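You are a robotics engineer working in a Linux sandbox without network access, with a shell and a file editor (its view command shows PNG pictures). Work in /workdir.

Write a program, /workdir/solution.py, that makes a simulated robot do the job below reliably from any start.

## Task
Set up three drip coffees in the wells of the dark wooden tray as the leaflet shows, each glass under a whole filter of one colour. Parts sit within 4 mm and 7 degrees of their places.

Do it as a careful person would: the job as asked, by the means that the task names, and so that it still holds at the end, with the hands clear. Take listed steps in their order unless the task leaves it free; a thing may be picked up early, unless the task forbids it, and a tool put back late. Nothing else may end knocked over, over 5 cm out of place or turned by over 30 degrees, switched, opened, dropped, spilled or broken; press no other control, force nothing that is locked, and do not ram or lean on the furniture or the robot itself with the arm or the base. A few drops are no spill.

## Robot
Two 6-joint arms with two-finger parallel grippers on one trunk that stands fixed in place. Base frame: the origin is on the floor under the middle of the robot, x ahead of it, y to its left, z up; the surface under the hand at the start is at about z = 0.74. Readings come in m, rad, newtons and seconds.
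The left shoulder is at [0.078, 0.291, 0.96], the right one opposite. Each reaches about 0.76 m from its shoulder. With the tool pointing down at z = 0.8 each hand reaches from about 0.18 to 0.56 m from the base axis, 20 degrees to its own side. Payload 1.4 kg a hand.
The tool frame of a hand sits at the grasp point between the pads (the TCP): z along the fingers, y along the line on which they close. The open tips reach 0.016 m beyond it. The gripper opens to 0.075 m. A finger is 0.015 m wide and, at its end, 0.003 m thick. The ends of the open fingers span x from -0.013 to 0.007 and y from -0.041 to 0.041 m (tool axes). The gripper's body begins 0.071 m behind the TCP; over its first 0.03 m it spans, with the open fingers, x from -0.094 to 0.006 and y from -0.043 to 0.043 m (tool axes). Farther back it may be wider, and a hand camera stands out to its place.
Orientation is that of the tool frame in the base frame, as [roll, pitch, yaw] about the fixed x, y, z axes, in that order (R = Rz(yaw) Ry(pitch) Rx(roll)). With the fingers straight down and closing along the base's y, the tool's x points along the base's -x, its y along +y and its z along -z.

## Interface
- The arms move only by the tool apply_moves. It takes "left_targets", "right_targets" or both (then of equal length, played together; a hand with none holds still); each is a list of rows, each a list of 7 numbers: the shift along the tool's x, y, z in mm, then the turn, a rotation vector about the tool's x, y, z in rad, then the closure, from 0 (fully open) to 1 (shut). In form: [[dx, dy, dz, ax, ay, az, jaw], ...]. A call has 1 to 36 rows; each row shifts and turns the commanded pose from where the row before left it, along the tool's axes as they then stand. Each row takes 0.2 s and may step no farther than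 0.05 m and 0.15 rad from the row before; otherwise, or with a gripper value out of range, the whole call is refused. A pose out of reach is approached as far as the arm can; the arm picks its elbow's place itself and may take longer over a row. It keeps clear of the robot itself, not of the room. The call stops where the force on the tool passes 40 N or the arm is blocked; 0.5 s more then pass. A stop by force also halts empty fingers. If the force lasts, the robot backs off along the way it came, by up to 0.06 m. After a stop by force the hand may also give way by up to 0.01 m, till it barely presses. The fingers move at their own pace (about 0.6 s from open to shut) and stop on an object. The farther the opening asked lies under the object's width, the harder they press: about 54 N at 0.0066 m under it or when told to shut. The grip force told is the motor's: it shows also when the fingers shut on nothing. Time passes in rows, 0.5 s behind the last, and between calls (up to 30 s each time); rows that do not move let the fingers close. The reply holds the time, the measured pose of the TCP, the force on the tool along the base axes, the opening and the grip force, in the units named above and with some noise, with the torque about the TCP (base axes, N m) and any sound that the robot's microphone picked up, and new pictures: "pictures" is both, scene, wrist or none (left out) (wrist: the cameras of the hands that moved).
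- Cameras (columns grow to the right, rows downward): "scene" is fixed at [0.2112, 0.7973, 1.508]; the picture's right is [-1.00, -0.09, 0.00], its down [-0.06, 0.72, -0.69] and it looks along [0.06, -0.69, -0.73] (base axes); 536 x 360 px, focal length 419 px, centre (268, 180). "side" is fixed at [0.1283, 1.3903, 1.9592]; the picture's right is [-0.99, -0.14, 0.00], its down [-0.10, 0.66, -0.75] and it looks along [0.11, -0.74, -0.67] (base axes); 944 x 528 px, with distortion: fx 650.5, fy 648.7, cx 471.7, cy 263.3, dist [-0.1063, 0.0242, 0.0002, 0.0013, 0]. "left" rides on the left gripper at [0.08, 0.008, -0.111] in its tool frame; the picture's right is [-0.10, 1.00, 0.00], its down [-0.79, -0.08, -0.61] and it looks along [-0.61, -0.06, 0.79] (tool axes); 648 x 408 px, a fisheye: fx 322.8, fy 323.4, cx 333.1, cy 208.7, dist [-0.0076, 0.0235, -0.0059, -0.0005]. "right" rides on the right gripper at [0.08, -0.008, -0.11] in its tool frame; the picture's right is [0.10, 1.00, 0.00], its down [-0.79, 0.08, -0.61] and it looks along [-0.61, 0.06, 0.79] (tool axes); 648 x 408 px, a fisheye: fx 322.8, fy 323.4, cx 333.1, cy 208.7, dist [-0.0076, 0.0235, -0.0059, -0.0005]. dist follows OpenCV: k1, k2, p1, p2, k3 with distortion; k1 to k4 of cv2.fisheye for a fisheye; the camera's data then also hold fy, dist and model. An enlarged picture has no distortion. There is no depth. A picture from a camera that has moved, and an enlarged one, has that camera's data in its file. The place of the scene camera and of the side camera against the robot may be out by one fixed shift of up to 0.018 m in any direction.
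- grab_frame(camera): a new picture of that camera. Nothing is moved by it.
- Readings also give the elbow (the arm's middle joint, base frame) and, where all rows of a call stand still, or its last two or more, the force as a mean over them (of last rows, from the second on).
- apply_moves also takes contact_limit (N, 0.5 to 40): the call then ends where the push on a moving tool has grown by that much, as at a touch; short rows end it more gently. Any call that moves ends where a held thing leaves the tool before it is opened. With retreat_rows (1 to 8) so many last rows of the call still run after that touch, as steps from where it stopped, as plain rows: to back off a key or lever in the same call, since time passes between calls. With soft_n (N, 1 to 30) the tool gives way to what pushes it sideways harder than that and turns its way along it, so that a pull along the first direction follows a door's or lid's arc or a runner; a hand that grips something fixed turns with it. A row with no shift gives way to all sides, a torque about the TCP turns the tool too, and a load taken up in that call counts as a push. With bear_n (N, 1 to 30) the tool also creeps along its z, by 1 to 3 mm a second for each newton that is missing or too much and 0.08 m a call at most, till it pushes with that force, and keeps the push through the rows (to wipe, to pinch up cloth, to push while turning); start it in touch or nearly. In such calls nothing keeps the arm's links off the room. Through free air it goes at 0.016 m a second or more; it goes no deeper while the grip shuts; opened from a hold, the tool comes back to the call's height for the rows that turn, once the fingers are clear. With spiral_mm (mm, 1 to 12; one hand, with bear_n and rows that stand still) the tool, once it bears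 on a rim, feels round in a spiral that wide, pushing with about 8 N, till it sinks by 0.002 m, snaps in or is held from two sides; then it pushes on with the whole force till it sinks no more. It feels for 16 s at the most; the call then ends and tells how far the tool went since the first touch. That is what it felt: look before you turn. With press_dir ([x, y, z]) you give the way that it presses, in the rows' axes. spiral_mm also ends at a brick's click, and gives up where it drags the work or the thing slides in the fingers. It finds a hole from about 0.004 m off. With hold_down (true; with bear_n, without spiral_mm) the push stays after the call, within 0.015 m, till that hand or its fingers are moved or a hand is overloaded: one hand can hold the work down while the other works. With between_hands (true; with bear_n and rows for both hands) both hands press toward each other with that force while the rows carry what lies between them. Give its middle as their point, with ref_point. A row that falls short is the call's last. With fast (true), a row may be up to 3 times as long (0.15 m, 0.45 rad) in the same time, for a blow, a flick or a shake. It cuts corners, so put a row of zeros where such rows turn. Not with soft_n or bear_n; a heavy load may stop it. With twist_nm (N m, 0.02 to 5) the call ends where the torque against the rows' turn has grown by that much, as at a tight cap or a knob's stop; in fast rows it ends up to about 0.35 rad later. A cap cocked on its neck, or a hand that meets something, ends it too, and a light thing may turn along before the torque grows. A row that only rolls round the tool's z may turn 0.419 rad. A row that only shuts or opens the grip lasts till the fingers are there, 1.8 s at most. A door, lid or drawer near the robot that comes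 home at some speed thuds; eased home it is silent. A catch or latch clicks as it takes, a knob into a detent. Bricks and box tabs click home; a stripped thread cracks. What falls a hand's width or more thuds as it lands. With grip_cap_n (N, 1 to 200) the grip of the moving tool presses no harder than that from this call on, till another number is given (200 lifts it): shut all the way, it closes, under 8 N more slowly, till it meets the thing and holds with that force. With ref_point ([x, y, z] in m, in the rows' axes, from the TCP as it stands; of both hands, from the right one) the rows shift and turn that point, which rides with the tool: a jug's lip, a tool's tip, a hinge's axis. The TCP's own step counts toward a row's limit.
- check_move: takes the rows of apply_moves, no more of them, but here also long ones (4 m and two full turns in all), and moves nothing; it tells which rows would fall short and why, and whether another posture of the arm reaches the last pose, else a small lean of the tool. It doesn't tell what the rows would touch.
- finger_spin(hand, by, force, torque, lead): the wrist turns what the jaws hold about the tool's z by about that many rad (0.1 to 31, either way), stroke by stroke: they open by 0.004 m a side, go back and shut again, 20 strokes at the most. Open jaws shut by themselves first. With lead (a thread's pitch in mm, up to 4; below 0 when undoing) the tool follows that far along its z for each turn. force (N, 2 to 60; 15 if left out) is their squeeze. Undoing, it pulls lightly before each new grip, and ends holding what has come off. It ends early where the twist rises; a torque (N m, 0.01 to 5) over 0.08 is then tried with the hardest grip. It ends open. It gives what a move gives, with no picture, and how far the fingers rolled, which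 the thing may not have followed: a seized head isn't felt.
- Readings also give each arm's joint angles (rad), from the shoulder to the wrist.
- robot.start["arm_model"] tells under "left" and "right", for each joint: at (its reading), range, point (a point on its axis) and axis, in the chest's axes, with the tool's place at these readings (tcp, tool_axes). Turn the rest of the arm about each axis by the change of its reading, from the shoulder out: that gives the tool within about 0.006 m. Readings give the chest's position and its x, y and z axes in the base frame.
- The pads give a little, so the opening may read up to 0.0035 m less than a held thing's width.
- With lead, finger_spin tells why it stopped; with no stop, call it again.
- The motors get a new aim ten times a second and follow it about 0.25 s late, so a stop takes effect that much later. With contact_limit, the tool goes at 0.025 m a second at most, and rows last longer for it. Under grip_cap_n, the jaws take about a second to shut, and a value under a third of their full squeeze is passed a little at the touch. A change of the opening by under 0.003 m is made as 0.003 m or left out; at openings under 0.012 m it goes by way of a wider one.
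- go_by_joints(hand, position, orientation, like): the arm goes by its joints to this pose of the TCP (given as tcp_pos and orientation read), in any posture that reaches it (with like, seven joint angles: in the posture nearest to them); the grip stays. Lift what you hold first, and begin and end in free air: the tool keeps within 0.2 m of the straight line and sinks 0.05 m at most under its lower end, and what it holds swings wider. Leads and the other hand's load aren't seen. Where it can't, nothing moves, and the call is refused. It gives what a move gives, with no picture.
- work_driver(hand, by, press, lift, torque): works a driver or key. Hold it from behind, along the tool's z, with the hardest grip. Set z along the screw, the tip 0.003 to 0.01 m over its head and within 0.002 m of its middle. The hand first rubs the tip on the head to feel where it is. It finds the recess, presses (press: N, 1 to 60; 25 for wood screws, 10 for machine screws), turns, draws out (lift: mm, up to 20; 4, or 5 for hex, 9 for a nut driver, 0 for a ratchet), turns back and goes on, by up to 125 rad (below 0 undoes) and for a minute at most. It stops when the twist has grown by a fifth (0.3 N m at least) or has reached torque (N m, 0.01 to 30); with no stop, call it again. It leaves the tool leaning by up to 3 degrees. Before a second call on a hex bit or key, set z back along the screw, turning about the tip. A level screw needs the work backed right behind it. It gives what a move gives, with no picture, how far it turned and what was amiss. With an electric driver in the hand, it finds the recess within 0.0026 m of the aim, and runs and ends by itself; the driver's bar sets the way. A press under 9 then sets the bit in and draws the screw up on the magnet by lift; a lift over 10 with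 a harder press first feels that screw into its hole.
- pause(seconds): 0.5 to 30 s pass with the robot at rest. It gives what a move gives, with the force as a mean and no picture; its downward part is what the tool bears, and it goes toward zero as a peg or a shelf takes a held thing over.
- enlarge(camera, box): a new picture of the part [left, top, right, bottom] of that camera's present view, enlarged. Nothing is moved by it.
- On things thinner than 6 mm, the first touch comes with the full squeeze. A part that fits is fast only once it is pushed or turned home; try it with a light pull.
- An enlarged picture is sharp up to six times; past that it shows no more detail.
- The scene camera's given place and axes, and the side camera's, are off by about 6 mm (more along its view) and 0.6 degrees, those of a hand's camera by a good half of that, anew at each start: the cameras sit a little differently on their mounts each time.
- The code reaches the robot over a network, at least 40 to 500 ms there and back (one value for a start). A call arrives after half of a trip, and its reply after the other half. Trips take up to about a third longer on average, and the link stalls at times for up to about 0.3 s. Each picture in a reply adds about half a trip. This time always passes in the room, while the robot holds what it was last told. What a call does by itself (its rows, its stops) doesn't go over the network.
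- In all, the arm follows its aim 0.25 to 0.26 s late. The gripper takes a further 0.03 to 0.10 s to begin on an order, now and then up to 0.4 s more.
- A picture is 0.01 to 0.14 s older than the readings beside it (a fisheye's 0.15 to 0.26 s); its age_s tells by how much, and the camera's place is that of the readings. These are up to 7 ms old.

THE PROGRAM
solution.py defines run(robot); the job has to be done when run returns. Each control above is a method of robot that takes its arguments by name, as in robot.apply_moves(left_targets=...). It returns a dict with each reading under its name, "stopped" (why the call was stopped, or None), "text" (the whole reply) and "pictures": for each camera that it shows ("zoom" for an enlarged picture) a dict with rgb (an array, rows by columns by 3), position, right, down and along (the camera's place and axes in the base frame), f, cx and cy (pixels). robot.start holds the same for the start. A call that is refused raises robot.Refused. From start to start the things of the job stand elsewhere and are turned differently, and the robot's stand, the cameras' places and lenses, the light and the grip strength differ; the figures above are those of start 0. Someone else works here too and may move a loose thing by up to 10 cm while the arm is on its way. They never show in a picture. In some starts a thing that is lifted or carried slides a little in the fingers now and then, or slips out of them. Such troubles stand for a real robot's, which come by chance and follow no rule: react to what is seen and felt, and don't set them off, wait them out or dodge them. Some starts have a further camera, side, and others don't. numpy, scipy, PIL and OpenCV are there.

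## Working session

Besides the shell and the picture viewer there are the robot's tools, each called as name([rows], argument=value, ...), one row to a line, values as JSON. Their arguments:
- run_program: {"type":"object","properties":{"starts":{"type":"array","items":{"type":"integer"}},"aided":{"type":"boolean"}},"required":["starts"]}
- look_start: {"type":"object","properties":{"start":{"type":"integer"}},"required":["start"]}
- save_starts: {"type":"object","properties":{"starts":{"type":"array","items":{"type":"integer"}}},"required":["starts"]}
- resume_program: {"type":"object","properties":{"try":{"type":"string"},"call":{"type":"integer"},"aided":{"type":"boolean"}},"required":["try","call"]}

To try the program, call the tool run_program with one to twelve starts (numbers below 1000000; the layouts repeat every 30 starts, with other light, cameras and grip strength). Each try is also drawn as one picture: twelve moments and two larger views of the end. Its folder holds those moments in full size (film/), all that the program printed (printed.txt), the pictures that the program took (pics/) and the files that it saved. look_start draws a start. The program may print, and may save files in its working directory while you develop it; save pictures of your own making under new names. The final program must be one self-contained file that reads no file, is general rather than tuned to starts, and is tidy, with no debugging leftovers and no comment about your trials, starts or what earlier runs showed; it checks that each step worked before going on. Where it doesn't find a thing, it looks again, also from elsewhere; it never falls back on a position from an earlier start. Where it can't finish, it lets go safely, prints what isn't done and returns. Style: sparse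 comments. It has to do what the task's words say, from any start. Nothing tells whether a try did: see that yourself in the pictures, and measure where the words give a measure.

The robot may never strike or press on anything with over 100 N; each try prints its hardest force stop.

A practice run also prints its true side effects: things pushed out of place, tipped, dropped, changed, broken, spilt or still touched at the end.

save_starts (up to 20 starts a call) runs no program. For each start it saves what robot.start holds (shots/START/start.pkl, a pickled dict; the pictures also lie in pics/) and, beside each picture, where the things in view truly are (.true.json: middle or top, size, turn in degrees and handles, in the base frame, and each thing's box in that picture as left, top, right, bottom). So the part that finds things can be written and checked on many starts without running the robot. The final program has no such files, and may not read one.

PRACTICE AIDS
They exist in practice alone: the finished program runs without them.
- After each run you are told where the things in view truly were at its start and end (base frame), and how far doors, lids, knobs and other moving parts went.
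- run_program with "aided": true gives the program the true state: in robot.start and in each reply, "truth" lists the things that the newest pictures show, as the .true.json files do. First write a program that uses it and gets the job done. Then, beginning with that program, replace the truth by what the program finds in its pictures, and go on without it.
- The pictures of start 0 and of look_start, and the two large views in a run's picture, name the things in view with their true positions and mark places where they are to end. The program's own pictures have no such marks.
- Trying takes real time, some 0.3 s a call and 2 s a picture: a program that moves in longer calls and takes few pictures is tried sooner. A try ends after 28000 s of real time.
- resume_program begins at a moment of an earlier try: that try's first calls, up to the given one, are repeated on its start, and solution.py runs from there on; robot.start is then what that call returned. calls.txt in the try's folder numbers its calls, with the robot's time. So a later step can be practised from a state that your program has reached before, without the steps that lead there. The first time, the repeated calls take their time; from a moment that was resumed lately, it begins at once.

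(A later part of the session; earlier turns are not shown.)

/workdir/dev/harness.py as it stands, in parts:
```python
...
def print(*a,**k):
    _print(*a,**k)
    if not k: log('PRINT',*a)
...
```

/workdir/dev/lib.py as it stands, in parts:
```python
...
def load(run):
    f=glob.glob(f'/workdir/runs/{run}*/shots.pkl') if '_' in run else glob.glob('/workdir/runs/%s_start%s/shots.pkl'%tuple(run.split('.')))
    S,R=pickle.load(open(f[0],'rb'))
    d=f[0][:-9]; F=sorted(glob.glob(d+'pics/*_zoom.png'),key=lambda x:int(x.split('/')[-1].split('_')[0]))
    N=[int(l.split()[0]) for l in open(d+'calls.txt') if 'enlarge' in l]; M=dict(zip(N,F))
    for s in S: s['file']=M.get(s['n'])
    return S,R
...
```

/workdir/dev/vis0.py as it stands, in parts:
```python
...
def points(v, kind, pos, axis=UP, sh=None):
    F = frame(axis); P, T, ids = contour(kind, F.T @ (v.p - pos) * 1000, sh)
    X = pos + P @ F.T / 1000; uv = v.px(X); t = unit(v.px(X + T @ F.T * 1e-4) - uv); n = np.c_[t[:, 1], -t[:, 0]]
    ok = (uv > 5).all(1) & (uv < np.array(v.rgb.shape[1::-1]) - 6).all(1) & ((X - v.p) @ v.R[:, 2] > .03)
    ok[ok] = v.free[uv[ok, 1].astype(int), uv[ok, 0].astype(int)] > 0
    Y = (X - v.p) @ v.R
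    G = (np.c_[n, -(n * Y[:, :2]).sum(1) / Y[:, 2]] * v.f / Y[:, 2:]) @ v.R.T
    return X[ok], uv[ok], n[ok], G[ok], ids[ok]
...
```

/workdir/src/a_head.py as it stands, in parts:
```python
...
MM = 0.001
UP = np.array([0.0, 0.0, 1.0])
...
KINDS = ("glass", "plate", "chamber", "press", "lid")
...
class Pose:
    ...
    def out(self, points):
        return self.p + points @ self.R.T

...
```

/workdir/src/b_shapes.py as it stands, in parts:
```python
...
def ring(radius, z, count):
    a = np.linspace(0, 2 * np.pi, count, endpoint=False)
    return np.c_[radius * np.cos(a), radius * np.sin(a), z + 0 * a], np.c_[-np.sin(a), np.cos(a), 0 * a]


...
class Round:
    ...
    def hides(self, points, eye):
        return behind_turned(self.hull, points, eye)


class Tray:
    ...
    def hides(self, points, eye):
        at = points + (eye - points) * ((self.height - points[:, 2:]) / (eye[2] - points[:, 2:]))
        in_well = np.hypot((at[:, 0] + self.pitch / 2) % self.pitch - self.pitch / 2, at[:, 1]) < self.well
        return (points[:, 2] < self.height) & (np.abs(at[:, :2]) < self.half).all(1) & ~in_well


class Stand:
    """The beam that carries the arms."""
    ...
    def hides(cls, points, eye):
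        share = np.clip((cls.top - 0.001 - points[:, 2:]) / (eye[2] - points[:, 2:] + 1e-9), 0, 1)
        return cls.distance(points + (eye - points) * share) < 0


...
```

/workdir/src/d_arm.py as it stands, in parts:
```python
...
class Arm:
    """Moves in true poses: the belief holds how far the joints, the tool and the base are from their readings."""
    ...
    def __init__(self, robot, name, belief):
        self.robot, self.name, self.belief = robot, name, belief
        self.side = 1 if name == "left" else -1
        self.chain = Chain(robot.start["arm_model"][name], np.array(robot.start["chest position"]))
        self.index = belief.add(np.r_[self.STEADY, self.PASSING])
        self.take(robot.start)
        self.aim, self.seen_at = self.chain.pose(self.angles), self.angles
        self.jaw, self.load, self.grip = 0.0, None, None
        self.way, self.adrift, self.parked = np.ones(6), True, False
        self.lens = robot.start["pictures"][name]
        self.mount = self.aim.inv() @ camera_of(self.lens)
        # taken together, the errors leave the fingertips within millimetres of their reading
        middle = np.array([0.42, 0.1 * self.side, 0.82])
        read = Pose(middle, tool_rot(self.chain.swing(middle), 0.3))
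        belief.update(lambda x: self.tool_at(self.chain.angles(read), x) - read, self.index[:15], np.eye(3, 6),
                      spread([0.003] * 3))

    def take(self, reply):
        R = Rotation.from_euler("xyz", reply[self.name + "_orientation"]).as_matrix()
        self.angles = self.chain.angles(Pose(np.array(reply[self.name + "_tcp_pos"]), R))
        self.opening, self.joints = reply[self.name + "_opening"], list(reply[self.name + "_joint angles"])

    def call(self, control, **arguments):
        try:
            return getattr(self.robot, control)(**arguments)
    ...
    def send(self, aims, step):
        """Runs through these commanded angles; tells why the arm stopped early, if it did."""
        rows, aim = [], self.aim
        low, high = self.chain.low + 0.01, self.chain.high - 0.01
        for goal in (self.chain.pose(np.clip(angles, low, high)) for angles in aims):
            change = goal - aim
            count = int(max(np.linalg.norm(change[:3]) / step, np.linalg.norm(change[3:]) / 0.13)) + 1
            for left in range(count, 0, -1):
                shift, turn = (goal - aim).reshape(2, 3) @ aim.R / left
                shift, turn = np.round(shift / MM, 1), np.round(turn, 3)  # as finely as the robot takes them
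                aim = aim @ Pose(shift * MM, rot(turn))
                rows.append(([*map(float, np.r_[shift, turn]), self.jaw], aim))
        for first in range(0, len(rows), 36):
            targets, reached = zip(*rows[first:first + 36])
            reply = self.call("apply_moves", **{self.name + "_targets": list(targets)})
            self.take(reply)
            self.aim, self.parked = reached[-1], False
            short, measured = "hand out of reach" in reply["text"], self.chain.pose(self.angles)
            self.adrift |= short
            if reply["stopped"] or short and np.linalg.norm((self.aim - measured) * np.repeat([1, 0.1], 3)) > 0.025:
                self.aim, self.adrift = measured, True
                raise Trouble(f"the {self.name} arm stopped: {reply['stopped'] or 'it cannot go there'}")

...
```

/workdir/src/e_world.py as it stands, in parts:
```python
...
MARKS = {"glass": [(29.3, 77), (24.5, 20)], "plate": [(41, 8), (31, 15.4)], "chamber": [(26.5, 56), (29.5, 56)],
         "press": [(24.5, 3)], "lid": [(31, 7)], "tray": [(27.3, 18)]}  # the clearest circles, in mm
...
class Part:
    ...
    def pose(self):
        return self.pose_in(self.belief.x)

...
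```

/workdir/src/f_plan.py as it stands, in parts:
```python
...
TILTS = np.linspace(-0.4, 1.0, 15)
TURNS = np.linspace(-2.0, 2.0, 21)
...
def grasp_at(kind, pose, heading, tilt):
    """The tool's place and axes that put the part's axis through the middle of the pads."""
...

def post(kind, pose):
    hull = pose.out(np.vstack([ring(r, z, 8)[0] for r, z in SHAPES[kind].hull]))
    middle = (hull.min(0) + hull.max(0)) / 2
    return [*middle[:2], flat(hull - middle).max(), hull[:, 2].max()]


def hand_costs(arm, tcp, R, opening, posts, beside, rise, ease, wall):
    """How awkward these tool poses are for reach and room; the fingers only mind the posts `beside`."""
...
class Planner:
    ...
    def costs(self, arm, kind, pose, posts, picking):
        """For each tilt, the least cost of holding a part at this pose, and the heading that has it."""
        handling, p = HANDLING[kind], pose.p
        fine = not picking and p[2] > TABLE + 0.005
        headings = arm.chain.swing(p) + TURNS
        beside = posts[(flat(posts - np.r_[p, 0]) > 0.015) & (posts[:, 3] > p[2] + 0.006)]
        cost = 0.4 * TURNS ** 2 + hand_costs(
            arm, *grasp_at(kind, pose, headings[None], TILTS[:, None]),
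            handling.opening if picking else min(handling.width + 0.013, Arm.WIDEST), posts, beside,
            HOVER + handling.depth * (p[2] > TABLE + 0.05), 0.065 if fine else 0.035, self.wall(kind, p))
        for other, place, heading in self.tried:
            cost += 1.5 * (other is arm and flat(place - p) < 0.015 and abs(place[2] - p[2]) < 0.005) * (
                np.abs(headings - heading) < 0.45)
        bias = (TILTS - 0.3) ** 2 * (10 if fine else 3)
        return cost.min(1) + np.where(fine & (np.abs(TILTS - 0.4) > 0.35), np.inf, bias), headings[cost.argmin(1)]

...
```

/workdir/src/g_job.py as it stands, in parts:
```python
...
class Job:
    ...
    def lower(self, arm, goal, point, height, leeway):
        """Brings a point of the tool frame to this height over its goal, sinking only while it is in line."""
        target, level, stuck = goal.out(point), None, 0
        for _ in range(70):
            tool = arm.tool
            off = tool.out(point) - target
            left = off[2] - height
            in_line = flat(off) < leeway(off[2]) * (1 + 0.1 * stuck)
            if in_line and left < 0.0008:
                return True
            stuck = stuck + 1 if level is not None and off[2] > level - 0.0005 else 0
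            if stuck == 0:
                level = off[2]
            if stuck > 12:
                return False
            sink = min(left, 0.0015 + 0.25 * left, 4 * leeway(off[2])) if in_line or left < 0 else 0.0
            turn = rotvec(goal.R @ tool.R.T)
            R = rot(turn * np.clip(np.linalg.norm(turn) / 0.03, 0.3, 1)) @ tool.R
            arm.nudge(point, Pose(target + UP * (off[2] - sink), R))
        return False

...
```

```bash
cd /workdir; cat dev/harness.py; cat dev/lib.py; cat dev/brief.sh; cat dev/ed.py; ls dev runs
```

```text
# ---- dev harness (not part of the program)
import pickle, time, traceback
LOG=open('log.txt','w',buffering=1); SHOTS=[]; TR={}; ROWS=[]
np.set_printoptions(precision=1,suppress=True,linewidth=200,floatmode='fixed')
def log(*a): _print('%4d %5.0f'%(Spy.n,Spy.t),*a,file=LOG)
class Spy:
    n=0; t=0; truth=[]
    def __init__(s,r): s.r=r; s.start=r.start; s.Refused=r.Refused
    def __getattr__(s,k):
        def f(**a):
            rep=getattr(s.r,k)(**a); Spy.n+=1; Spy.t=rep.get('time_s',Spy.t); Spy.last=rep
            if k=='enlarge': Spy.truth=rep.get('truth') or []
            if rep.get('stopped'): log('STOPPED',rep['stopped'])
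            for l in rep['text'].split('\n'):
                if 'out of reach' in l: log('SHORT',l[:150])
                if 'sound' in l.lower() or 'hear' in l.lower(): log('SOUND',l)
            return rep
        return f
def true_of(part,p):
    c=[t for t in Spy.truth if t['name'].split()[-1]==part.kind and t['name'].split()[0] in('coffee',part.colour)]
    if not c: return None
    t=min(c,key=lambda t:flat(np.array(t['centre'])-p)); return np.array([*t['centre'][:2],t['foot_top_z'][0]]),t['tilt']
def wrap(cls,name,before=None,after=None):
    f=getattr(cls,name)
    def g(*a,**k):
        n=Spy.n
        if before: before(*a,**k)
        r=f(*a,**k)
        if after: g.calls=Spy.n-n; after(r,g.calls,*a,**k)
        return r
    setattr(cls,name,g)
def a_digest(r,n,W,shot,search=False,skip=None):
    view,conf=r; arm=shot.arm
    SHOTS.append(dict(n=getattr(shot,'n',Spy.n),pic={k:v for k,v in shot.picture.items() if k!='rgb'},cam=(view.camera.p,view.camera.R),mount=(arm.mount.p,arm.mount.R),op=shot.opening,hand=arm.name,angles=shot.angles,search=search,
        parts=[(p.kind,p.colour,p.pose.p,p.pose.R,p in conf,p.slot) for p in W.standing()],load=arm.load and (arm.load.kind,arm.load.colour,arm.grip.p,arm.grip.R),truth=Spy.truth))
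    log('  look',len(SHOTS)-1,arm.name[0],'f%d'%view.f,' '.join(p.colour[0]+p.kind[:2] for p in conf))
wrap(World,'digest',after=a_digest)
def a_track(r,n,W,view,shot,part,slack=None):
    if slack or np.linalg.norm(part.pose.p-view.camera.p)<.24 and Job.on: log('     fit',part.colour[0]+part.kind[:2],r and 'q%.2f s%.2f d%s lean%.1f'%(r.quality,r.share,(r.pose.p-part.pose.p)*1e3,np.degrees(lean(r.pose.R[:,2]))))
Job.on=False
wrap(World,'track',after=a_track)
def b_pick(J,m): Job.on=True; log('PICK',m.part,m.arm.name,'tilt %.1f cost %.1f'%(m.tilt,m.cost),'slot',m.slot,'spot',m.spot)
wrap(Job,'pick',before=b_pick,after=lambda r,n,J,m:log(' picked',bool(m.arm.load),'open %.1f'%(m.arm.opening*1e3)))
wrap(Job,'lower',after=lambda r,n,J,arm,goal,point,h,lee:log('  lower',r,n,'off',(arm.tool.out(point)-goal.out(point))*1e3,'turn',np.degrees(rotvec(arm.tool.R@goal.R.T)),'spare %.0f'%(1e3*arm.solve(goal.p,goal.R)[1]),'F',np.array(Spy.last.get(arm.name+'_wrist_force',0.))))
def a_grip(r,n,J,shot):
    arm=shot.arm; w=arm.tool@arm.grip; log('     grip',r and 'q%.2f'%r.quality,arm.grip.p*1e3,'lean %.1f'%np.degrees(lean(w.R[:,2])),'axis',np.degrees(arm.grip.R[:2,2]))
wrap(Job,'check_grip',after=a_grip)
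def a_place(r,n,J,m):
    t=true_of(m.part,m.part.pose.p); s=''
    if m.arm.load: return log(' KEPT HOLD')
    if t and m.slot is not None:
        b=J.planner.bearer(m.slot,m.part.kind)
        if b is not J.world.tray: u=true_of(b,b.pose.p); s='true rel %s est rel %s'%(u and (t[0]-u[0])*1e3,(m.part.pose.p-b.pose.p)*1e3)
    log(' placed',m.part,'truth',t and (t[0]*1e3,t[1]),s)
wrap(Job,'place',after=a_place)
wrap(Job,'inspect',after=lambda r,n,J,arm,p:(not r or n>2 and arm) and log(' INSPECT',p,r,n,'askew' if p.askew else ''))
wrap(Job,'hunt',before=lambda J,ps:ps and log('HUNT',*ps),after=lambda r,n,J,ps:ps and log(' hunted',n,*[(str(p),p.sure,p.pose.p*1e3) for p in ps]))
wrap(Job,'recover',before=lambda J:log('RECOVER'))
_print=print
def print(*a,**k):
    _print(*a,**k)
    if not k: log('PRINT',*a)
wrap(Arm,'shoot',after=lambda r,n,a,around=None:setattr(r,'n',Spy.n))
wrap(Arm,'calibrate',after=lambda r,n,a:log('calibrate',a.name,r,a.mount.p*1e3))
def a_survey(r,n,J):
    for a in J.arms: e=J.belief.x[a.index]; log(a.name,'dq',np.degrees(e[:6]),'tool',e[6:9]*1e3,np.degrees(e[9:12]),'base',e[12:15]*1e3)
    log('unsure',*J.world.unsure())
wrap(Job,'survey',after=a_survey)
def verdict(robot):
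    T=robot.grab_frame(camera='scene').get('truth') or []
    tray=[t for t in T if 'tray' in t['name']]
    if not tray: return 'no truth'
    a=np.radians(tray[0]['yaw'])%np.pi; bad=[]; worst=0
    for slot,c in enumerate(COLOURS):
        w=np.array(tray[0]['centre'][:2])+(1-slot)*.115*np.array([np.cos(a),np.sin(a)])
        for k,z in zip(KINDS,(.751,.823,.831,.853,.881)):
            c_=[t for t in T if t['name'].split()[-1]==k and t['name'].split()[0] in('coffee',c)]
            if not c_: bad.append(c+' '+k+' unseen'); continue
            t=min(c_,key=lambda t:flat(np.array(t['centre'][:2])-w)); d=flat(np.array(t['centre'][:2])-w); worst=max(worst,d)
            if d>.0039 or t['tilt']>3 or abs(t['foot_top_z'][0]-z)>.0025: bad.append('%s %s d%.0f t%d z%.3f'%(c,k,d*1e3,t['tilt'],t['foot_top_z'][0]))
    return 'VERDICT %s worst %.1f'%(bad[:4] or 'ok',worst*1e3)
_run=run
def run(robot):
    t=time.time()
    try: _run(Spy(robot))
    except Exception: log(traceback.format_exc()); print('CRASH',traceback.format_exc()[-400:])
    print(verdict(robot))
    pickle.dump((SHOTS,ROWS),open('shots.pkl','wb')); print('calls',Spy.n,'sim',Spy.t,'real %.0f'%(time.time()-t))
import sys,glob
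sys.path.insert(0,'/workdir')
from tools import *
for _f in sorted(glob.glob('/workdir/src/*.py')): exec(compile(open(_f).read(),_f,'exec'))
np.set_printoptions(precision=2,suppress=True,linewidth=170)
def draw(v,objs,k=1,im=None,col=(0,255,0)):
    if im is None: im=cv2.resize(v.rgb[:,:,::-1].astype(np.uint8),None,fx=k,fy=k,interpolation=cv2.INTER_CUBIC)
    for s,p in objs:
        for u in v.outline(s,p)[0]: cv2.circle(im,tuple(map(int,(u+.5)*k*16-8)),12,col,-1,cv2.LINE_AA,4)
    return im
def load(run):
    f=glob.glob(f'/workdir/runs/{run}*/shots.pkl') if '_' in run else glob.glob('/workdir/runs/%s_start%s/shots.pkl'%tuple(run.split('.')))
    S,R=pickle.load(open(f[0],'rb'))
    d=f[0][:-9]; F=sorted(glob.glob(d+'pics/*_zoom.png'),key=lambda x:int(x.split('/')[-1].split('_')[0]))
    N=[int(l.split()[0]) for l in open(d+'calls.txt') if 'enlarge' in l]; M=dict(zip(N,F))
    for s in S: s['file']=M.get(s['n'])
    return S,R
def view_of(s):
    v=View(dict(s['pic'],rgb=cv2.imread(s['file'])[:,:,::-1]),Pose(*s['cam'])); s['tool']=v.camera@Pose(*s['mount']).inv()
    v.blockers=[(Fingers(s['op']),s['tool'])]; return v
#!/bin/sh
# brief.sh RUN START [from-line count]
grep -h -v "  look\|     fit\|     grip\|lower True" /workdir/runs/$1_start$2/log.txt | sed -e 's/array//g' -e 's/  */ /g' | cut -c1-${W:-160} | tail -n +${3:-1} | head -${4:-40}
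def sub(f,a,b,cnt=1):
    s=open(f).read(); assert a in s,(f,a); open(f,'w').write(s.replace(a,b,cnt))
def cut(f,a,b,new):
    s=open(f).read(); i=s.index(a); j=s.index(b,i) if b else len(s); open(f,'w').write(s[:i]+new+s[j:])
A,B,C,D,E,F,G=['/workdir/src/'+n+'.py' for n in 'a_head b_shapes c_vision d_arm e_world f_plan g_job'.split()]
dev:
ba0.pkl
ba0.py
ba1.py
ba2.pkl
ba2.py
ba3.py
beam.py
beam2.py
bias.py
bias2.py
bias3.py
bird.py
brief.sh
cal1.pkl
cal1.py
cal2.py
cal3.py
chk.py
chk2.py
chk3.py
close.py
col.py
crops.py
desc.py
ed.py
feat.pkl
feat.py
feat2.py
feat3.py
fin0.py
fin1.py
fing.pkl
gauge.pkl
gauge.py
harness.py
kin0.py
lib.py
lying.py
moved.py
nud.py
prof.py
recal.py
rows.py
show.py
stair.py
t1.py
t_det.py
t_plan.py
t_reach.py
t_scan.py
t_survey.out
t_survey.py
t_why.py
vis0.py
x_check.py
x_check2.py
x_desc.py
x_reach.py
x_short.py
x_stair.py

runs:
003_start5
004_start5
005_start0
006_start5
007_start5
008_start0
008_start12
008_start2
008_start7
009_start3
009_start4
010_start3
010_start8
011_start8
012_start8
013_start31
013_start36
013_start39
013_start40
013_start41
013_start44
013_start45
013_start47
013_start48
013_start50
013_start51
013_start52
014_start50
015_start45
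016_start45
017_start45
017_start50
017_start52
018_start36
018_start48
019_start60
019_start61
019_start62
019_start64
019_start65
019_start67
019_start69
019_start70
019_start74
019_start75
019_start76
019_start77
020_start101
020_start102
020_start103
020_start105
020_start106
020_start109
020_start110
020_start111
020_start112
020_start113
020_start98
020_start99
021_start103
022_start103
023_start103
024_start19
025_start103
025_start106
025_start109
025_start11
025_start113
025_start24
025_start25
025_start26
025_start27
025_start28
025_start29
025_start30
```

```bash
cd /workdir; cat dev/t_plan.py; cat dev/t_scan.py; cat dev/lying.py
```

```text
from lib import *
import time
class Rob: pass
def sim(st,verbose=False):
    r=Rob(); r.start=start(st); b=Belief(); arms=[Arm(r,n,b) for n in('left','right')]; W=World(b)
    for t in truth(st):
        k=t['name'].split(); p=[p for p in W.unsure() if not p.standing and p.kind==k[-1] and (k[0]=='coffee' or p.colour==k[0])][0]
        p.put([*t['centre'][:2],t['foot_top_z'][0]],.001,np.radians(t['yaw'])%np.pi)
    P=Planner(W,arms); out=[]; t=time.time()
    for kind in KINDS:
        for it in range(9):
            tasks=[(p,s) for p in W.parts if p.kind==kind and p.slot is None and p.standing for s in P.slots_for(p)]
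            if not tasks: break
            m=P.choose(tasks)
            if m.part is None:
                out.append('FAIL('+','.join(str(p) for p,_ in tasks)+')')
                for p,s in tasks:
                    if p.slot is None and len(P.stacks[s])==KINDS.index(kind): p.put(P.seat(s,kind),.001); p.slot=s; P.stacks[s].append(p)
                break
            tag='%s%s:%s%.1f/%.1f'%(m.part.colour[0],m.part.kind[:2],m.arm.name[0].upper(),m.tilt,m.cost)
            if m.slot is None: m.part.put(m.spot,.001); out.append('['+tag+']')
            else:
                m.part.put(P.seat(m.slot,kind),.001); m.part.slot=m.slot; P.stacks[m.slot].append(m.part)
                if verbose or m.cost>2.5: out.append(tag)
    print(st,'%.0fs'%(time.time()-t),*out,flush=True); return arms
for st in (map(int,sys.argv[1:]) if len(sys.argv)>1 else range(30)): arms=sim(st,len(sys.argv)==2)
from lying import *
import time, multiprocessing as mp
cv2.setNumThreads(1)
SIDE=Round(body=[(0, 9), (24, 9), (24.6, 20), (0, 20)], hull=[(0, 0), (26, 0), (30.8, 78), (0, 78)],rings=[(30.3,77.3),(24.4,20.3)],near=[(24.3,9.3),(26,1)],sides=[(26.3,6,30.6,76)])
def ridges(v,eps=.012,blur=1.3):
    gx,gy=(cv2.Scharr(v.tones,-1,*d)/(32*v.light[...,None]) for d in((1,0),(0,1)))
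    f=np.dstack([(gx*gx-gy*gy).sum(2),2*(gx*gy).sum(2)])/((gx*gx+gy*gy).sum(2)+eps**2)[...,None]
    return cv2.GaussianBlur(f,(0,0),blur)
def like(v):
    L=np.log((v.rgb+12)/(v.wood+12)); light=v.rgb.sum(2)/v.wood.sum(); blue=L[...,2]-L[...,0]
    return ((light>.96)&(blue>.03)).astype(np.float32)
def patch(v,pose):
    P=np.vstack([ring(.0248,z,16)[0] for z in (.012,.017)]); return pose.out(P[~behind_turned(SIDE.body,P,pose.into(v.camera.p))])
def scan(v,F,M,shape,pose,reach=.025):
    sh=np.mgrid[-reach:reach:21j,-reach:reach:21j,0:1].reshape(3,-1).T; mid=pose.out(UP*.03)
    d=v.pixels(mid+sh)-v.pixels(mid); gate=sample(M,d[:,None]+v.pixels(patch(v,pose))).mean(1)
    if gate.max()<.4: return 0,None
    local,along=shape.edges(pose.into(v.camera.p)); pts=pose.out(local[::3]); uv=v.pixels(pts)
    t=unit(v.pixels(pts+along[::3]@pose.R.T*1e-4)-uv); want=np.c_[t[:,1]**2-t[:,0]**2,-2*t[:,0]*t[:,1]].astype(np.float32)
    sc=sample(F,d[:,None]+uv).reshape(len(d),-1)@want.ravel()/len(uv)*np.minimum(gate,.7)/.7; k=sc.argmax()
    return sc[k],Pose(pose.p+sh[k],pose.R)
def one(a):
    run,i=a; S,_=load(run); s=S[i]; t=[t for t in s['truth'] if t.get('tilt',0)>30][0]; v=view_of(s); v.blockers.append((Stand,upright([0,0,0]))); c=np.array(t['centre']); shape=SIDE
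    if not(v.shows(c[None])[0] and v.framed(c,40)) or np.linalg.norm(c-v.camera.p)>.5: return
    t0=time.process_time(); F=ridges(v); M=like(v); G=np.mgrid[.2:.8:.05,-.6:.61:.05,.769:1].reshape(3,-1).T; G=G[v.shows(G)&(flat(G-c)<.3)&(np.linalg.norm(G-v.camera.p,axis=1)<.55)]; H=[]
    for g in G:
        for a in np.linspace(0,2*np.pi,36,endpoint=False):
            R=rot(np.array([-np.sin(a),np.cos(a),0])*1.51); H.append(scan(v,F,M,shape,Pose(g-R[:,2]*.039,R)))
    K=[p for p in s['parts'] if p[0]!='tray' and flat(p[2]-c)>.03 and p[4]]
    H=[h for h in H if h[0]>0 and all(flat(h[1].out(UP*.039)-p[2])>.045 for p in K)]
    H.sort(key=lambda h:-h[0]); t1=time.process_time(); out=[]
    for r,(sc,p) in enumerate(H[:12]):
        L=np.eye(6); L[:3,3:]=skew(p.R[:,2]*.039)
        f=v.fit(shape,p,L@spread([.004]*3,[.03,.03,.1])@L.T)
        if f and f.share>.6: out.append((f.quality,r,sc,sample(M,v.pixels(patch(v,f.pose))[None]).mean(),np.linalg.norm(f.pose.out(UP*.039)-c)*1e3,np.degrees(np.arctan2(f.pose.R[1,2],f.pose.R[0,2])),np.degrees(lean(f.pose.R[:,2]))))
    out.sort(reverse=True); az=(t['yaw']+92+180)%360-180
    ok=lambda o:o[4]<15 and abs(o[5]-az)<15; good=[o for o in out if ok(o)]; bad=[o for o in out if not ok(o)]
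    fm=lambda o:'q%.2f rank%d sc%.2f gate%.2f d%.0f az%.0f lean%.0f'%o[0] if o else '-'
    return '%s %d dist %.2f %.1fs | %s | %s'%(run,i,np.linalg.norm(c-v.camera.p),t1-t0,fm(good),fm(bad))
if __name__=='__main__':
    J=[(run,i) for run in('025.28','020.112') for i,s,t in lying(run)[:30]]
    with mp.Pool(2) as P:
        for r in P.imap(one,J):
            if r: print(r,flush=True)
from lib import *
def lying(run):
    S,_=load(run); out=[]
    for i,s in enumerate(S):
        for t in s['truth']:
            if t.get('tilt',0)>30 and s['pic']['f']<600 and t['name'].split()[-1] in KINDS: out.append((i,s,t))
    return out
if __name__=='__main__':
    ims=[]
    for run in ('025.28','020.112'):
        L=lying(run); print(run,len(L),L[0][2]); n=0
        for i,s,t in L:
            v=view_of(s); c=np.array(t['centre'])
            if v.shows(c[None])[0] and v.framed(c,50) and n<8:
                u=v.pixels(c).astype(int); im=cv2.copyMakeBorder(cv2.imread(s['file']),100,100,100,100,0)[u[1]+10:u[1]+190,u[0]+10:u[0]+190]
                im=cv2.resize(im,None,fx=1.5,fy=1.5,interpolation=cv2.INTER_CUBIC); cv2.putText(im,str(i),(5,18),0,.6,(255,255,255),2); ims.append(im); n+=1
    cv2.imwrite('/workdir/v/show.png',mont(ims,4))
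```

```bash
cd /workdir; python3 - <<'EOF'
import sys; sys.path.insert(0,'dev'); from ed import *
sub(B,"""        share = np.clip((cls.top - 0.001 - points[:, 2:]) / (eye[2] - points[:, 2:] + 1e-9), 0, 1)""",
"""        share = np.clip((cls.top - 0.001 - points[:, 2:]) / (eye[..., 2:] - points[:, 2:] + 1e-9), 0, 1)""")
sub(F,'''def post(kind, pose):''','''def veiled(arm, kind, pose, tcp, R):
    """What share of a part the beam hides from the hand's camera at these tool poses."""
    rim = pose.out(ring(*np.array(MARKS[kind][0]) * MM, 12)[0])
    return Stand.hides(rim, (tcp + R @ arm.mount.p)[..., None, :]).mean(-1)


def post(kind, pose):''')
sub(F,'''        cost = 0.4 * TURNS ** 2 + hand_costs(
            arm, *grasp_at(kind, pose, headings[None], TILTS[:, None]),
            handling.opening if picking else min(handling.width + 0.013, Arm.WIDEST), posts, beside,
''','''        tcp, R = grasp_at(kind, pose, headings[None], TILTS[:, None])
        cost = 0.4 * TURNS ** 2 + 1.5 * picking * veiled(arm, kind, pose, tcp + UP * 0.025, R) + hand_costs(
            arm, tcp, R, handling.opening if picking else min(handling.width + 0.013, Arm.WIDEST), posts, beside,
''')
sub(D,'''        self.take(robot.start)
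        self.aim, self.seen_at = self.chain.pose(self.angles), self.angles
        self.jaw, self.load, self.grip = 0.0, None, None
        self.way, self.adrift, self.parked = np.ones(6), True, False
''','''        self.jaw, self.load, self.grip = 0.0, None, None
        self.way, self.adrift, self.parked = np.ones(6), True, False
        self.take(robot.start)
        self.aim, self.seen_at = self.chain.pose(self.angles), self.angles
''')
sub(D,'''list(reply[self.name + "_joint angles"])
''','''list(reply[self.name + "_joint angles"])
        self.short = f"{self.name} hand out of reach" in reply.get("text", "")
        self.adrift |= self.short
''')
sub(D,'''            short, measured = "hand out of reach" in reply["text"], self.chain.pose(self.angles)
            self.adrift |= short
            if reply["stopped"] or short and np.linalg.norm((self.aim - measured) * np.repeat([1, 0.1], 3)) > 0.025:
''','''            measured = self.chain.pose(self.angles)
            if reply["stopped"] or self.short and np.linalg.norm((self.aim - measured) * np.repeat([1, 0.1], 3)) > 0.025:
''')
sub(G,'''            if in_line and left < 0.0008:''','''            if in_line and left < (0.0008 if stuck < 4 else 0.0025):''')
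EOF
grep -h "out of reach" runs/025_start*/log.txt | head; grep -n "def " tools.py
```

```text
 638   778 SHORT right hand out of reach, approached as far as the arm can: row 1 (row 1: the arm can't take that pose from this posture; short by 0.0 m and 0.07 rad)
 741  1222 SHORT left hand out of reach, approached as far as the arm can: row 7 (row 7: joint 4, 6 at its end (1 is at the shoulder); short by 0.012 m and 0.017 rad)
2:def mont(ims, n):
8:def start(i): return pickle.load(open(f'/workdir/shots/{i}/start.pkl','rb'))
9:def truth(i):
15:def plot(series, w=900, h=230, lim=None, title=''):
```

```bash
cd /workdir; ls runs/025_start28 runs/025_start24; cat runs/025_start28/printed.txt | tail -8; for f in runs/025_start28/*.txt runs/025_start28/*.json; do echo $f; wc $f; done; W=140 dev/brief.sh 025 28 1 30; grep -l "left the fingers" runs/*/log.txt | wc -l;  grep -H "left the fingers" runs/*/log.txt
```

```text
runs/025_start24:
calls.txt
film
film.png
log.txt
pics
printed.txt
shots.pkl
solution.py

runs/025_start28:
calls.txt
film
film.png
log.txt
pics
printed.txt
shots.pkl
solution.py
Trouble: the left arm stopped: stopped in row 11 (left hand): the held thing left the tool; the commanded pose is now the measured one
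Trouble: the clear glass has left the fingers
Not in place: clear glass, gold plate, gold chamber, gold press, gold lid
VERDICT ['gold glass d115 t0 z0.751', 'gold plate d410 t0 z0.764', 'gold chamber d396 t0 z0.740', 'gold press d215 t0 z0.740'] worst 409.9
calls 904 sim 1503.2 real 1200
runs/025_start28/calls.txt
  905  3620 20202 runs/025_start28/calls.txt
runs/025_start28/log.txt
  810  8788 48805 runs/025_start28/log.txt
runs/025_start28/printed.txt
  5  75 425 runs/025_start28/printed.txt
runs/025_start28/*.json
 7 13 calibrate left True [ 82.6 5.6 -110.5]
 31 54 calibrate right True [ 80.3 -9.9 -108.5]
 51 85 HUNT clear glass
 55 126 hunted 4 ('clear glass', True, ([501.4, 365.3, 740.0]))
 55 126 left dq [ 0.6 0.1 -0.2 -1.9 -2.3 -1.4] tool [-1.2 -0.6 -2.8] [ 0.3 -0.2 -0.3] base [-6.7 4.4 -2.1]
 55 126 right dq [ 0.3 0.6 -0.3 0.4 -1.3 -4.2] tool [-2.3 -0.7 -4.3] [-0.1 -0.5 -1.0] base [ 1.2 3.8 -1.0]
 55 126 unsure
 55 126 PICK clear glass left tilt 0.4 cost 0.2 slot 1 spot None
 76 157 picked True open 60.8
 77 162 STOPPED stopped in row 11 (left hand): the held thing left the tool; the commanded pose is now the measured one
 77 162 PRINT Trouble: the left arm stopped: stopped in row 11 (left hand): the held thing left the tool; the commanded pose is now the meas
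 77 162 RECOVER
 83 170 PRINT Trouble: the clear glass has left the fingers
 83 170 RECOVER
 87 177 HUNT clear glass
 144 299 hunted 57 ('clear glass', False, ([355.1, 323.7, 740.1]))
 144 299 HUNT clear glass
 202 429 hunted 58 ('clear glass', False, ([355.0, 323.8, 740.2]))
 202 429 PICK clear glass left tilt 0.4 cost 0.3 slot 0 spot None
 231 472 picked True open 60.8
 260 512 placed clear glass truth (([569.0, 186.0, 751.0]), 0) 
 260 512 PICK clear glass left tilt 0.5 cost 0.5 slot 2 spot None
 264 519 picked False open 73.6
 264 519 PICK clear glass left tilt 0.7 cost 3.0 slot 2 spot None
 285 550 picked True open 60.4
 339 623 placed clear glass truth (([472.0, -23.0, 751.0]), 0) 
 339 623 PICK red plate left tilt 0.4 cost 0.5 slot 0 spot None
 362 658 picked True open 64.6
 390 698 placed red plate truth (([567.0, 187.0, 823.0]), 0) true rel [-2.0 1.0 72.0] est rel [-0.3 0.0 72.3]
 390 698 PICK blue plate left tilt 0.5 cost 0.5 slot 2 spot None
3
runs/020_start105/log.txt: 653   782 PRINT Trouble: the red chamber has left the fingers
runs/025_start24/log.txt: 520   625 PRINT Trouble: the gold chamber has left the fingers
runs/025_start28/log.txt:  83   170 PRINT Trouble: the clear glass has left the fingerswc: 'runs/025_start28/*.json': No such file or directory
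```

```bash
cd /workdir/dev; python3 lying.py
```

```text
025.28 49 {'name': 'coffee glass', 'centre': [0.395, 0.123, 0.769], 'size': [0.06, 0.062, 0.078], 'yaw': 155.0, 'tilt': 86, 'foot_top_z': [0.724, 0.813]}
020.112 44 {'name': 'coffee glass', 'centre': [0.527, 0.282, 0.769], 'size': [0.06, 0.062, 0.078], 'yaw': -9.0, 'tilt': 86, 'foot_top_z': [0.725, 0.812]}
```

View /workdir/v/show.png

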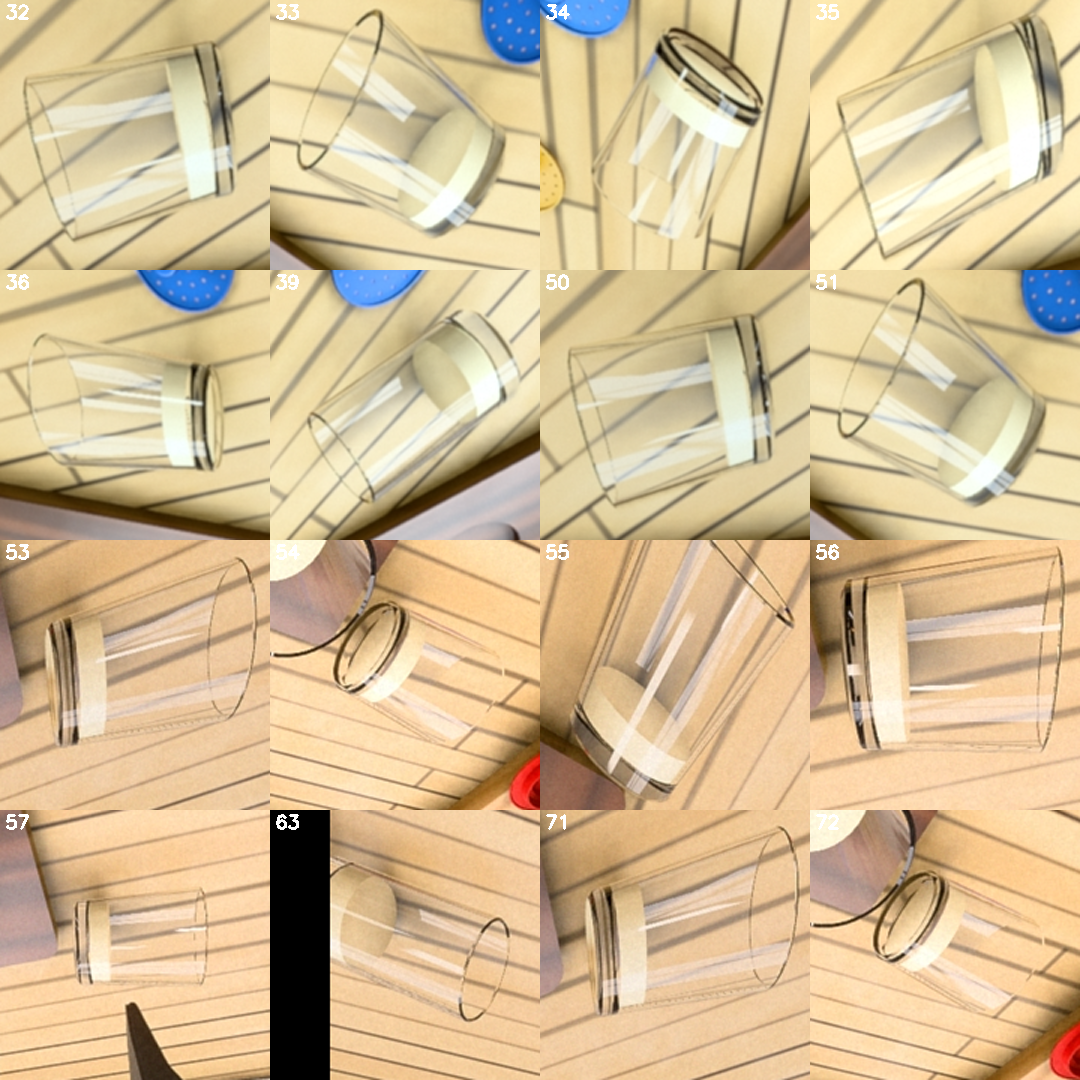

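```bash
cd /workdir; grep -H -B3 "STOPPED.*held thing" runs/*/log.txt | grep -v "look\|fit" | cut -c1-150; for r in 020_start105 020_start112; do grep -h VERDICT runs/$r/printed.txt; done; python3 - <<'EOF'
import sys,glob; sys.path.insert(0,'dev')
from lib import *
for f in sorted(glob.glob('runs/0[12]*/shots.pkl')):
    try: S,_=pickle.load(open(f,'rb'))
    except Exception as e: continue
    if not isinstance(S,list) or not S or 'truth' not in S[0]: continue
    seen={}
    for s in S:
        for t in s['truth'] or []:
            if t.get('tilt',0)>12 and t['name'].split()[-1] in KINDS and not s.get('load'): seen.setdefault(t['name'],[]).append((s['n'],t['tilt'],t['centre']))
    for k,v in seen.items(): print(f,k,len(v),v[0],v[-1])
EOF
```

```text
runs/013_start48/log.txt- 557   801   lower True 12 off [-0.5 -0.1  0.1] turn [-0.0  0.2  0.1]
runs/013_start48/log.txt- 561   806      grip True [11.7  0.2 50.8] lean 1.1 axis [-17.0  -0.3]
runs/013_start48/log.txt- 561   806  picked True open 57.5
runs/013_start48/log.txt: 562   809 STOPPED stopped in row 4 (right hand): the held thing left the tool; the commanded pose is now the measured one
--
runs/013_start51/log.txt- 118   183   lower True 7 off [-0.8  0.3 -0.0] turn [-0.0  0.1 -0.0]
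runs/013_start51/log.txt- 122   187      grip True [17.7  0.3 70.9] lean 1.0 axis [-17.2  -0.2]
runs/013_start51/log.txt- 122   187  picked True open 61.2
runs/013_start51/log.txt: 123   190 STOPPED stopped in row 6 (left hand): the held thing left the tool; the commanded pose is now the measured one
--
runs/020_start105/log.txt- 642   769   lower True 6 off [-0.7 -0.2  0.1] turn [-0.1  0.1  0.1] spare 140 F [-1.2  0.2  0.9]
runs/020_start105/log.txt- 646   774      grip q0.86 [11.2 -0.1 51.1] lean 0.9 axis [-17.0   0.2]
runs/020_start105/log.txt- 646   774  picked True open 57.9
runs/020_start105/log.txt: 647   776 STOPPED stopped in row 5 (left hand): the held thing left the tool; the commanded pose is now the measured one
--
runs/020_start110/log.txt- 279   376   lower True 4 off [-0.5  0.4  0.7] turn [ 0.0  0.1 -0.2] spare 241 F [ 0.1 -0.7  1.7]
runs/020_start110/log.txt- 283   380      grip q0.21 [ 9.5 -0.0 26.9] lean 0.3 axis [-27.4   0.0]
runs/020_start110/log.txt- 283   380  picked True open 46.2
runs/020_start110/log.txt: 284   382 STOPPED stopped in row 1 (left hand): the held thing left the tool; the commanded pose is now the measured one
--
runs/020_start112/log.txt- 219   316   lower True 19 off [0.1 0.4 0.3] turn [-0.1 -0.0  0.1] spare 38 F [ 4.7 -2.1  0.4]
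runs/020_start112/log.txt- 223   320      grip q0.49 [29.6  0.2 63.8] lean 2.1 axis [-27.2  -0.0]
runs/020_start112/log.txt- 223   320  picked True open 59.8
runs/020_start112/log.txt: 224   324 STOPPED stopped in row 7 (left hand): the held thing left the tool; the commanded pose is now the measured one
--
runs/025_start24/log.txt- 509   609   lower True 5 off [-0.4  0.7  0.6] turn [ 0.1  0.0 -0.0] spare 22 F [-4.3  6.0  0.9]
runs/025_start24/log.txt- 513   613      grip q0.79 [27.1 -0.3 45.4] lean 1.2 axis [-32.3   0.3]
runs/025_start24/log.txt- 513   613  picked True open 57.8
runs/025_start24/log.txt: 514   617 STOPPED stopped in row 6 (left hand): the held thing left the tool; the commanded pose is now the measured one
--
runs/025_start28/log.txt-  72   152   lower True 7 off [-0.1  0.4  0.5] turn [0.0 0.1 0.0] spare 271 F [-1.0 -0.7  1.6]
runs/025_start28/log.txt-  76   157      grip q0.57 [25.4  0.2 70.3] lean 1.9 axis [-22.5  -0.1]
runs/025_start28/log.txt-  76   157  picked True open 60.8
runs/025_start28/log.txt:  77   162 STOPPED stopped in row 11 (left hand): the held thing left the tool; the commanded pose is now the measured one
VERDICT ['gold press d4 t0 z0.853'] worst 4.1
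VERDICT ['blue glass d115 t0 z0.751', 'blue plate d527 t0 z0.764', 'blue chamber d279 t0 z0.740', 'blue press d169 t0 z0.740'] worst 527.4
runs/013_start45/shots.pkl coffee glass 48 (233, 16, [0.444, -0.168, 0.795]) (855, 13, [0.447, -0.17, 0.794])
runs/013_start45/shots.pkl blue filter plate 36 (388, 16, [0.454, -0.177, 0.834]) (855, 13, [0.454, -0.177, 0.834])
runs/013_start45/shots.pkl blue filter chamber 28 (520, 14, [0.459, -0.183, 0.861]) (855, 13, [0.459, -0.183, 0.861])
runs/013_start45/shots.pkl blue filter press 8 (743, 13, [0.449, -0.172, 0.91]) (811, 13, [0.449, -0.173, 0.91])
runs/020_start112/shots.pkl coffee glass 72 (231, 86, [0.527, 0.282, 0.769]) (795, 86, [0.527, 0.282, 0.769])
runs/025_start28/shots.pkl coffee glass 86 (90, 86, [0.395, 0.123, 0.769]) (903, 86, [0.395, 0.123, 0.769])
```

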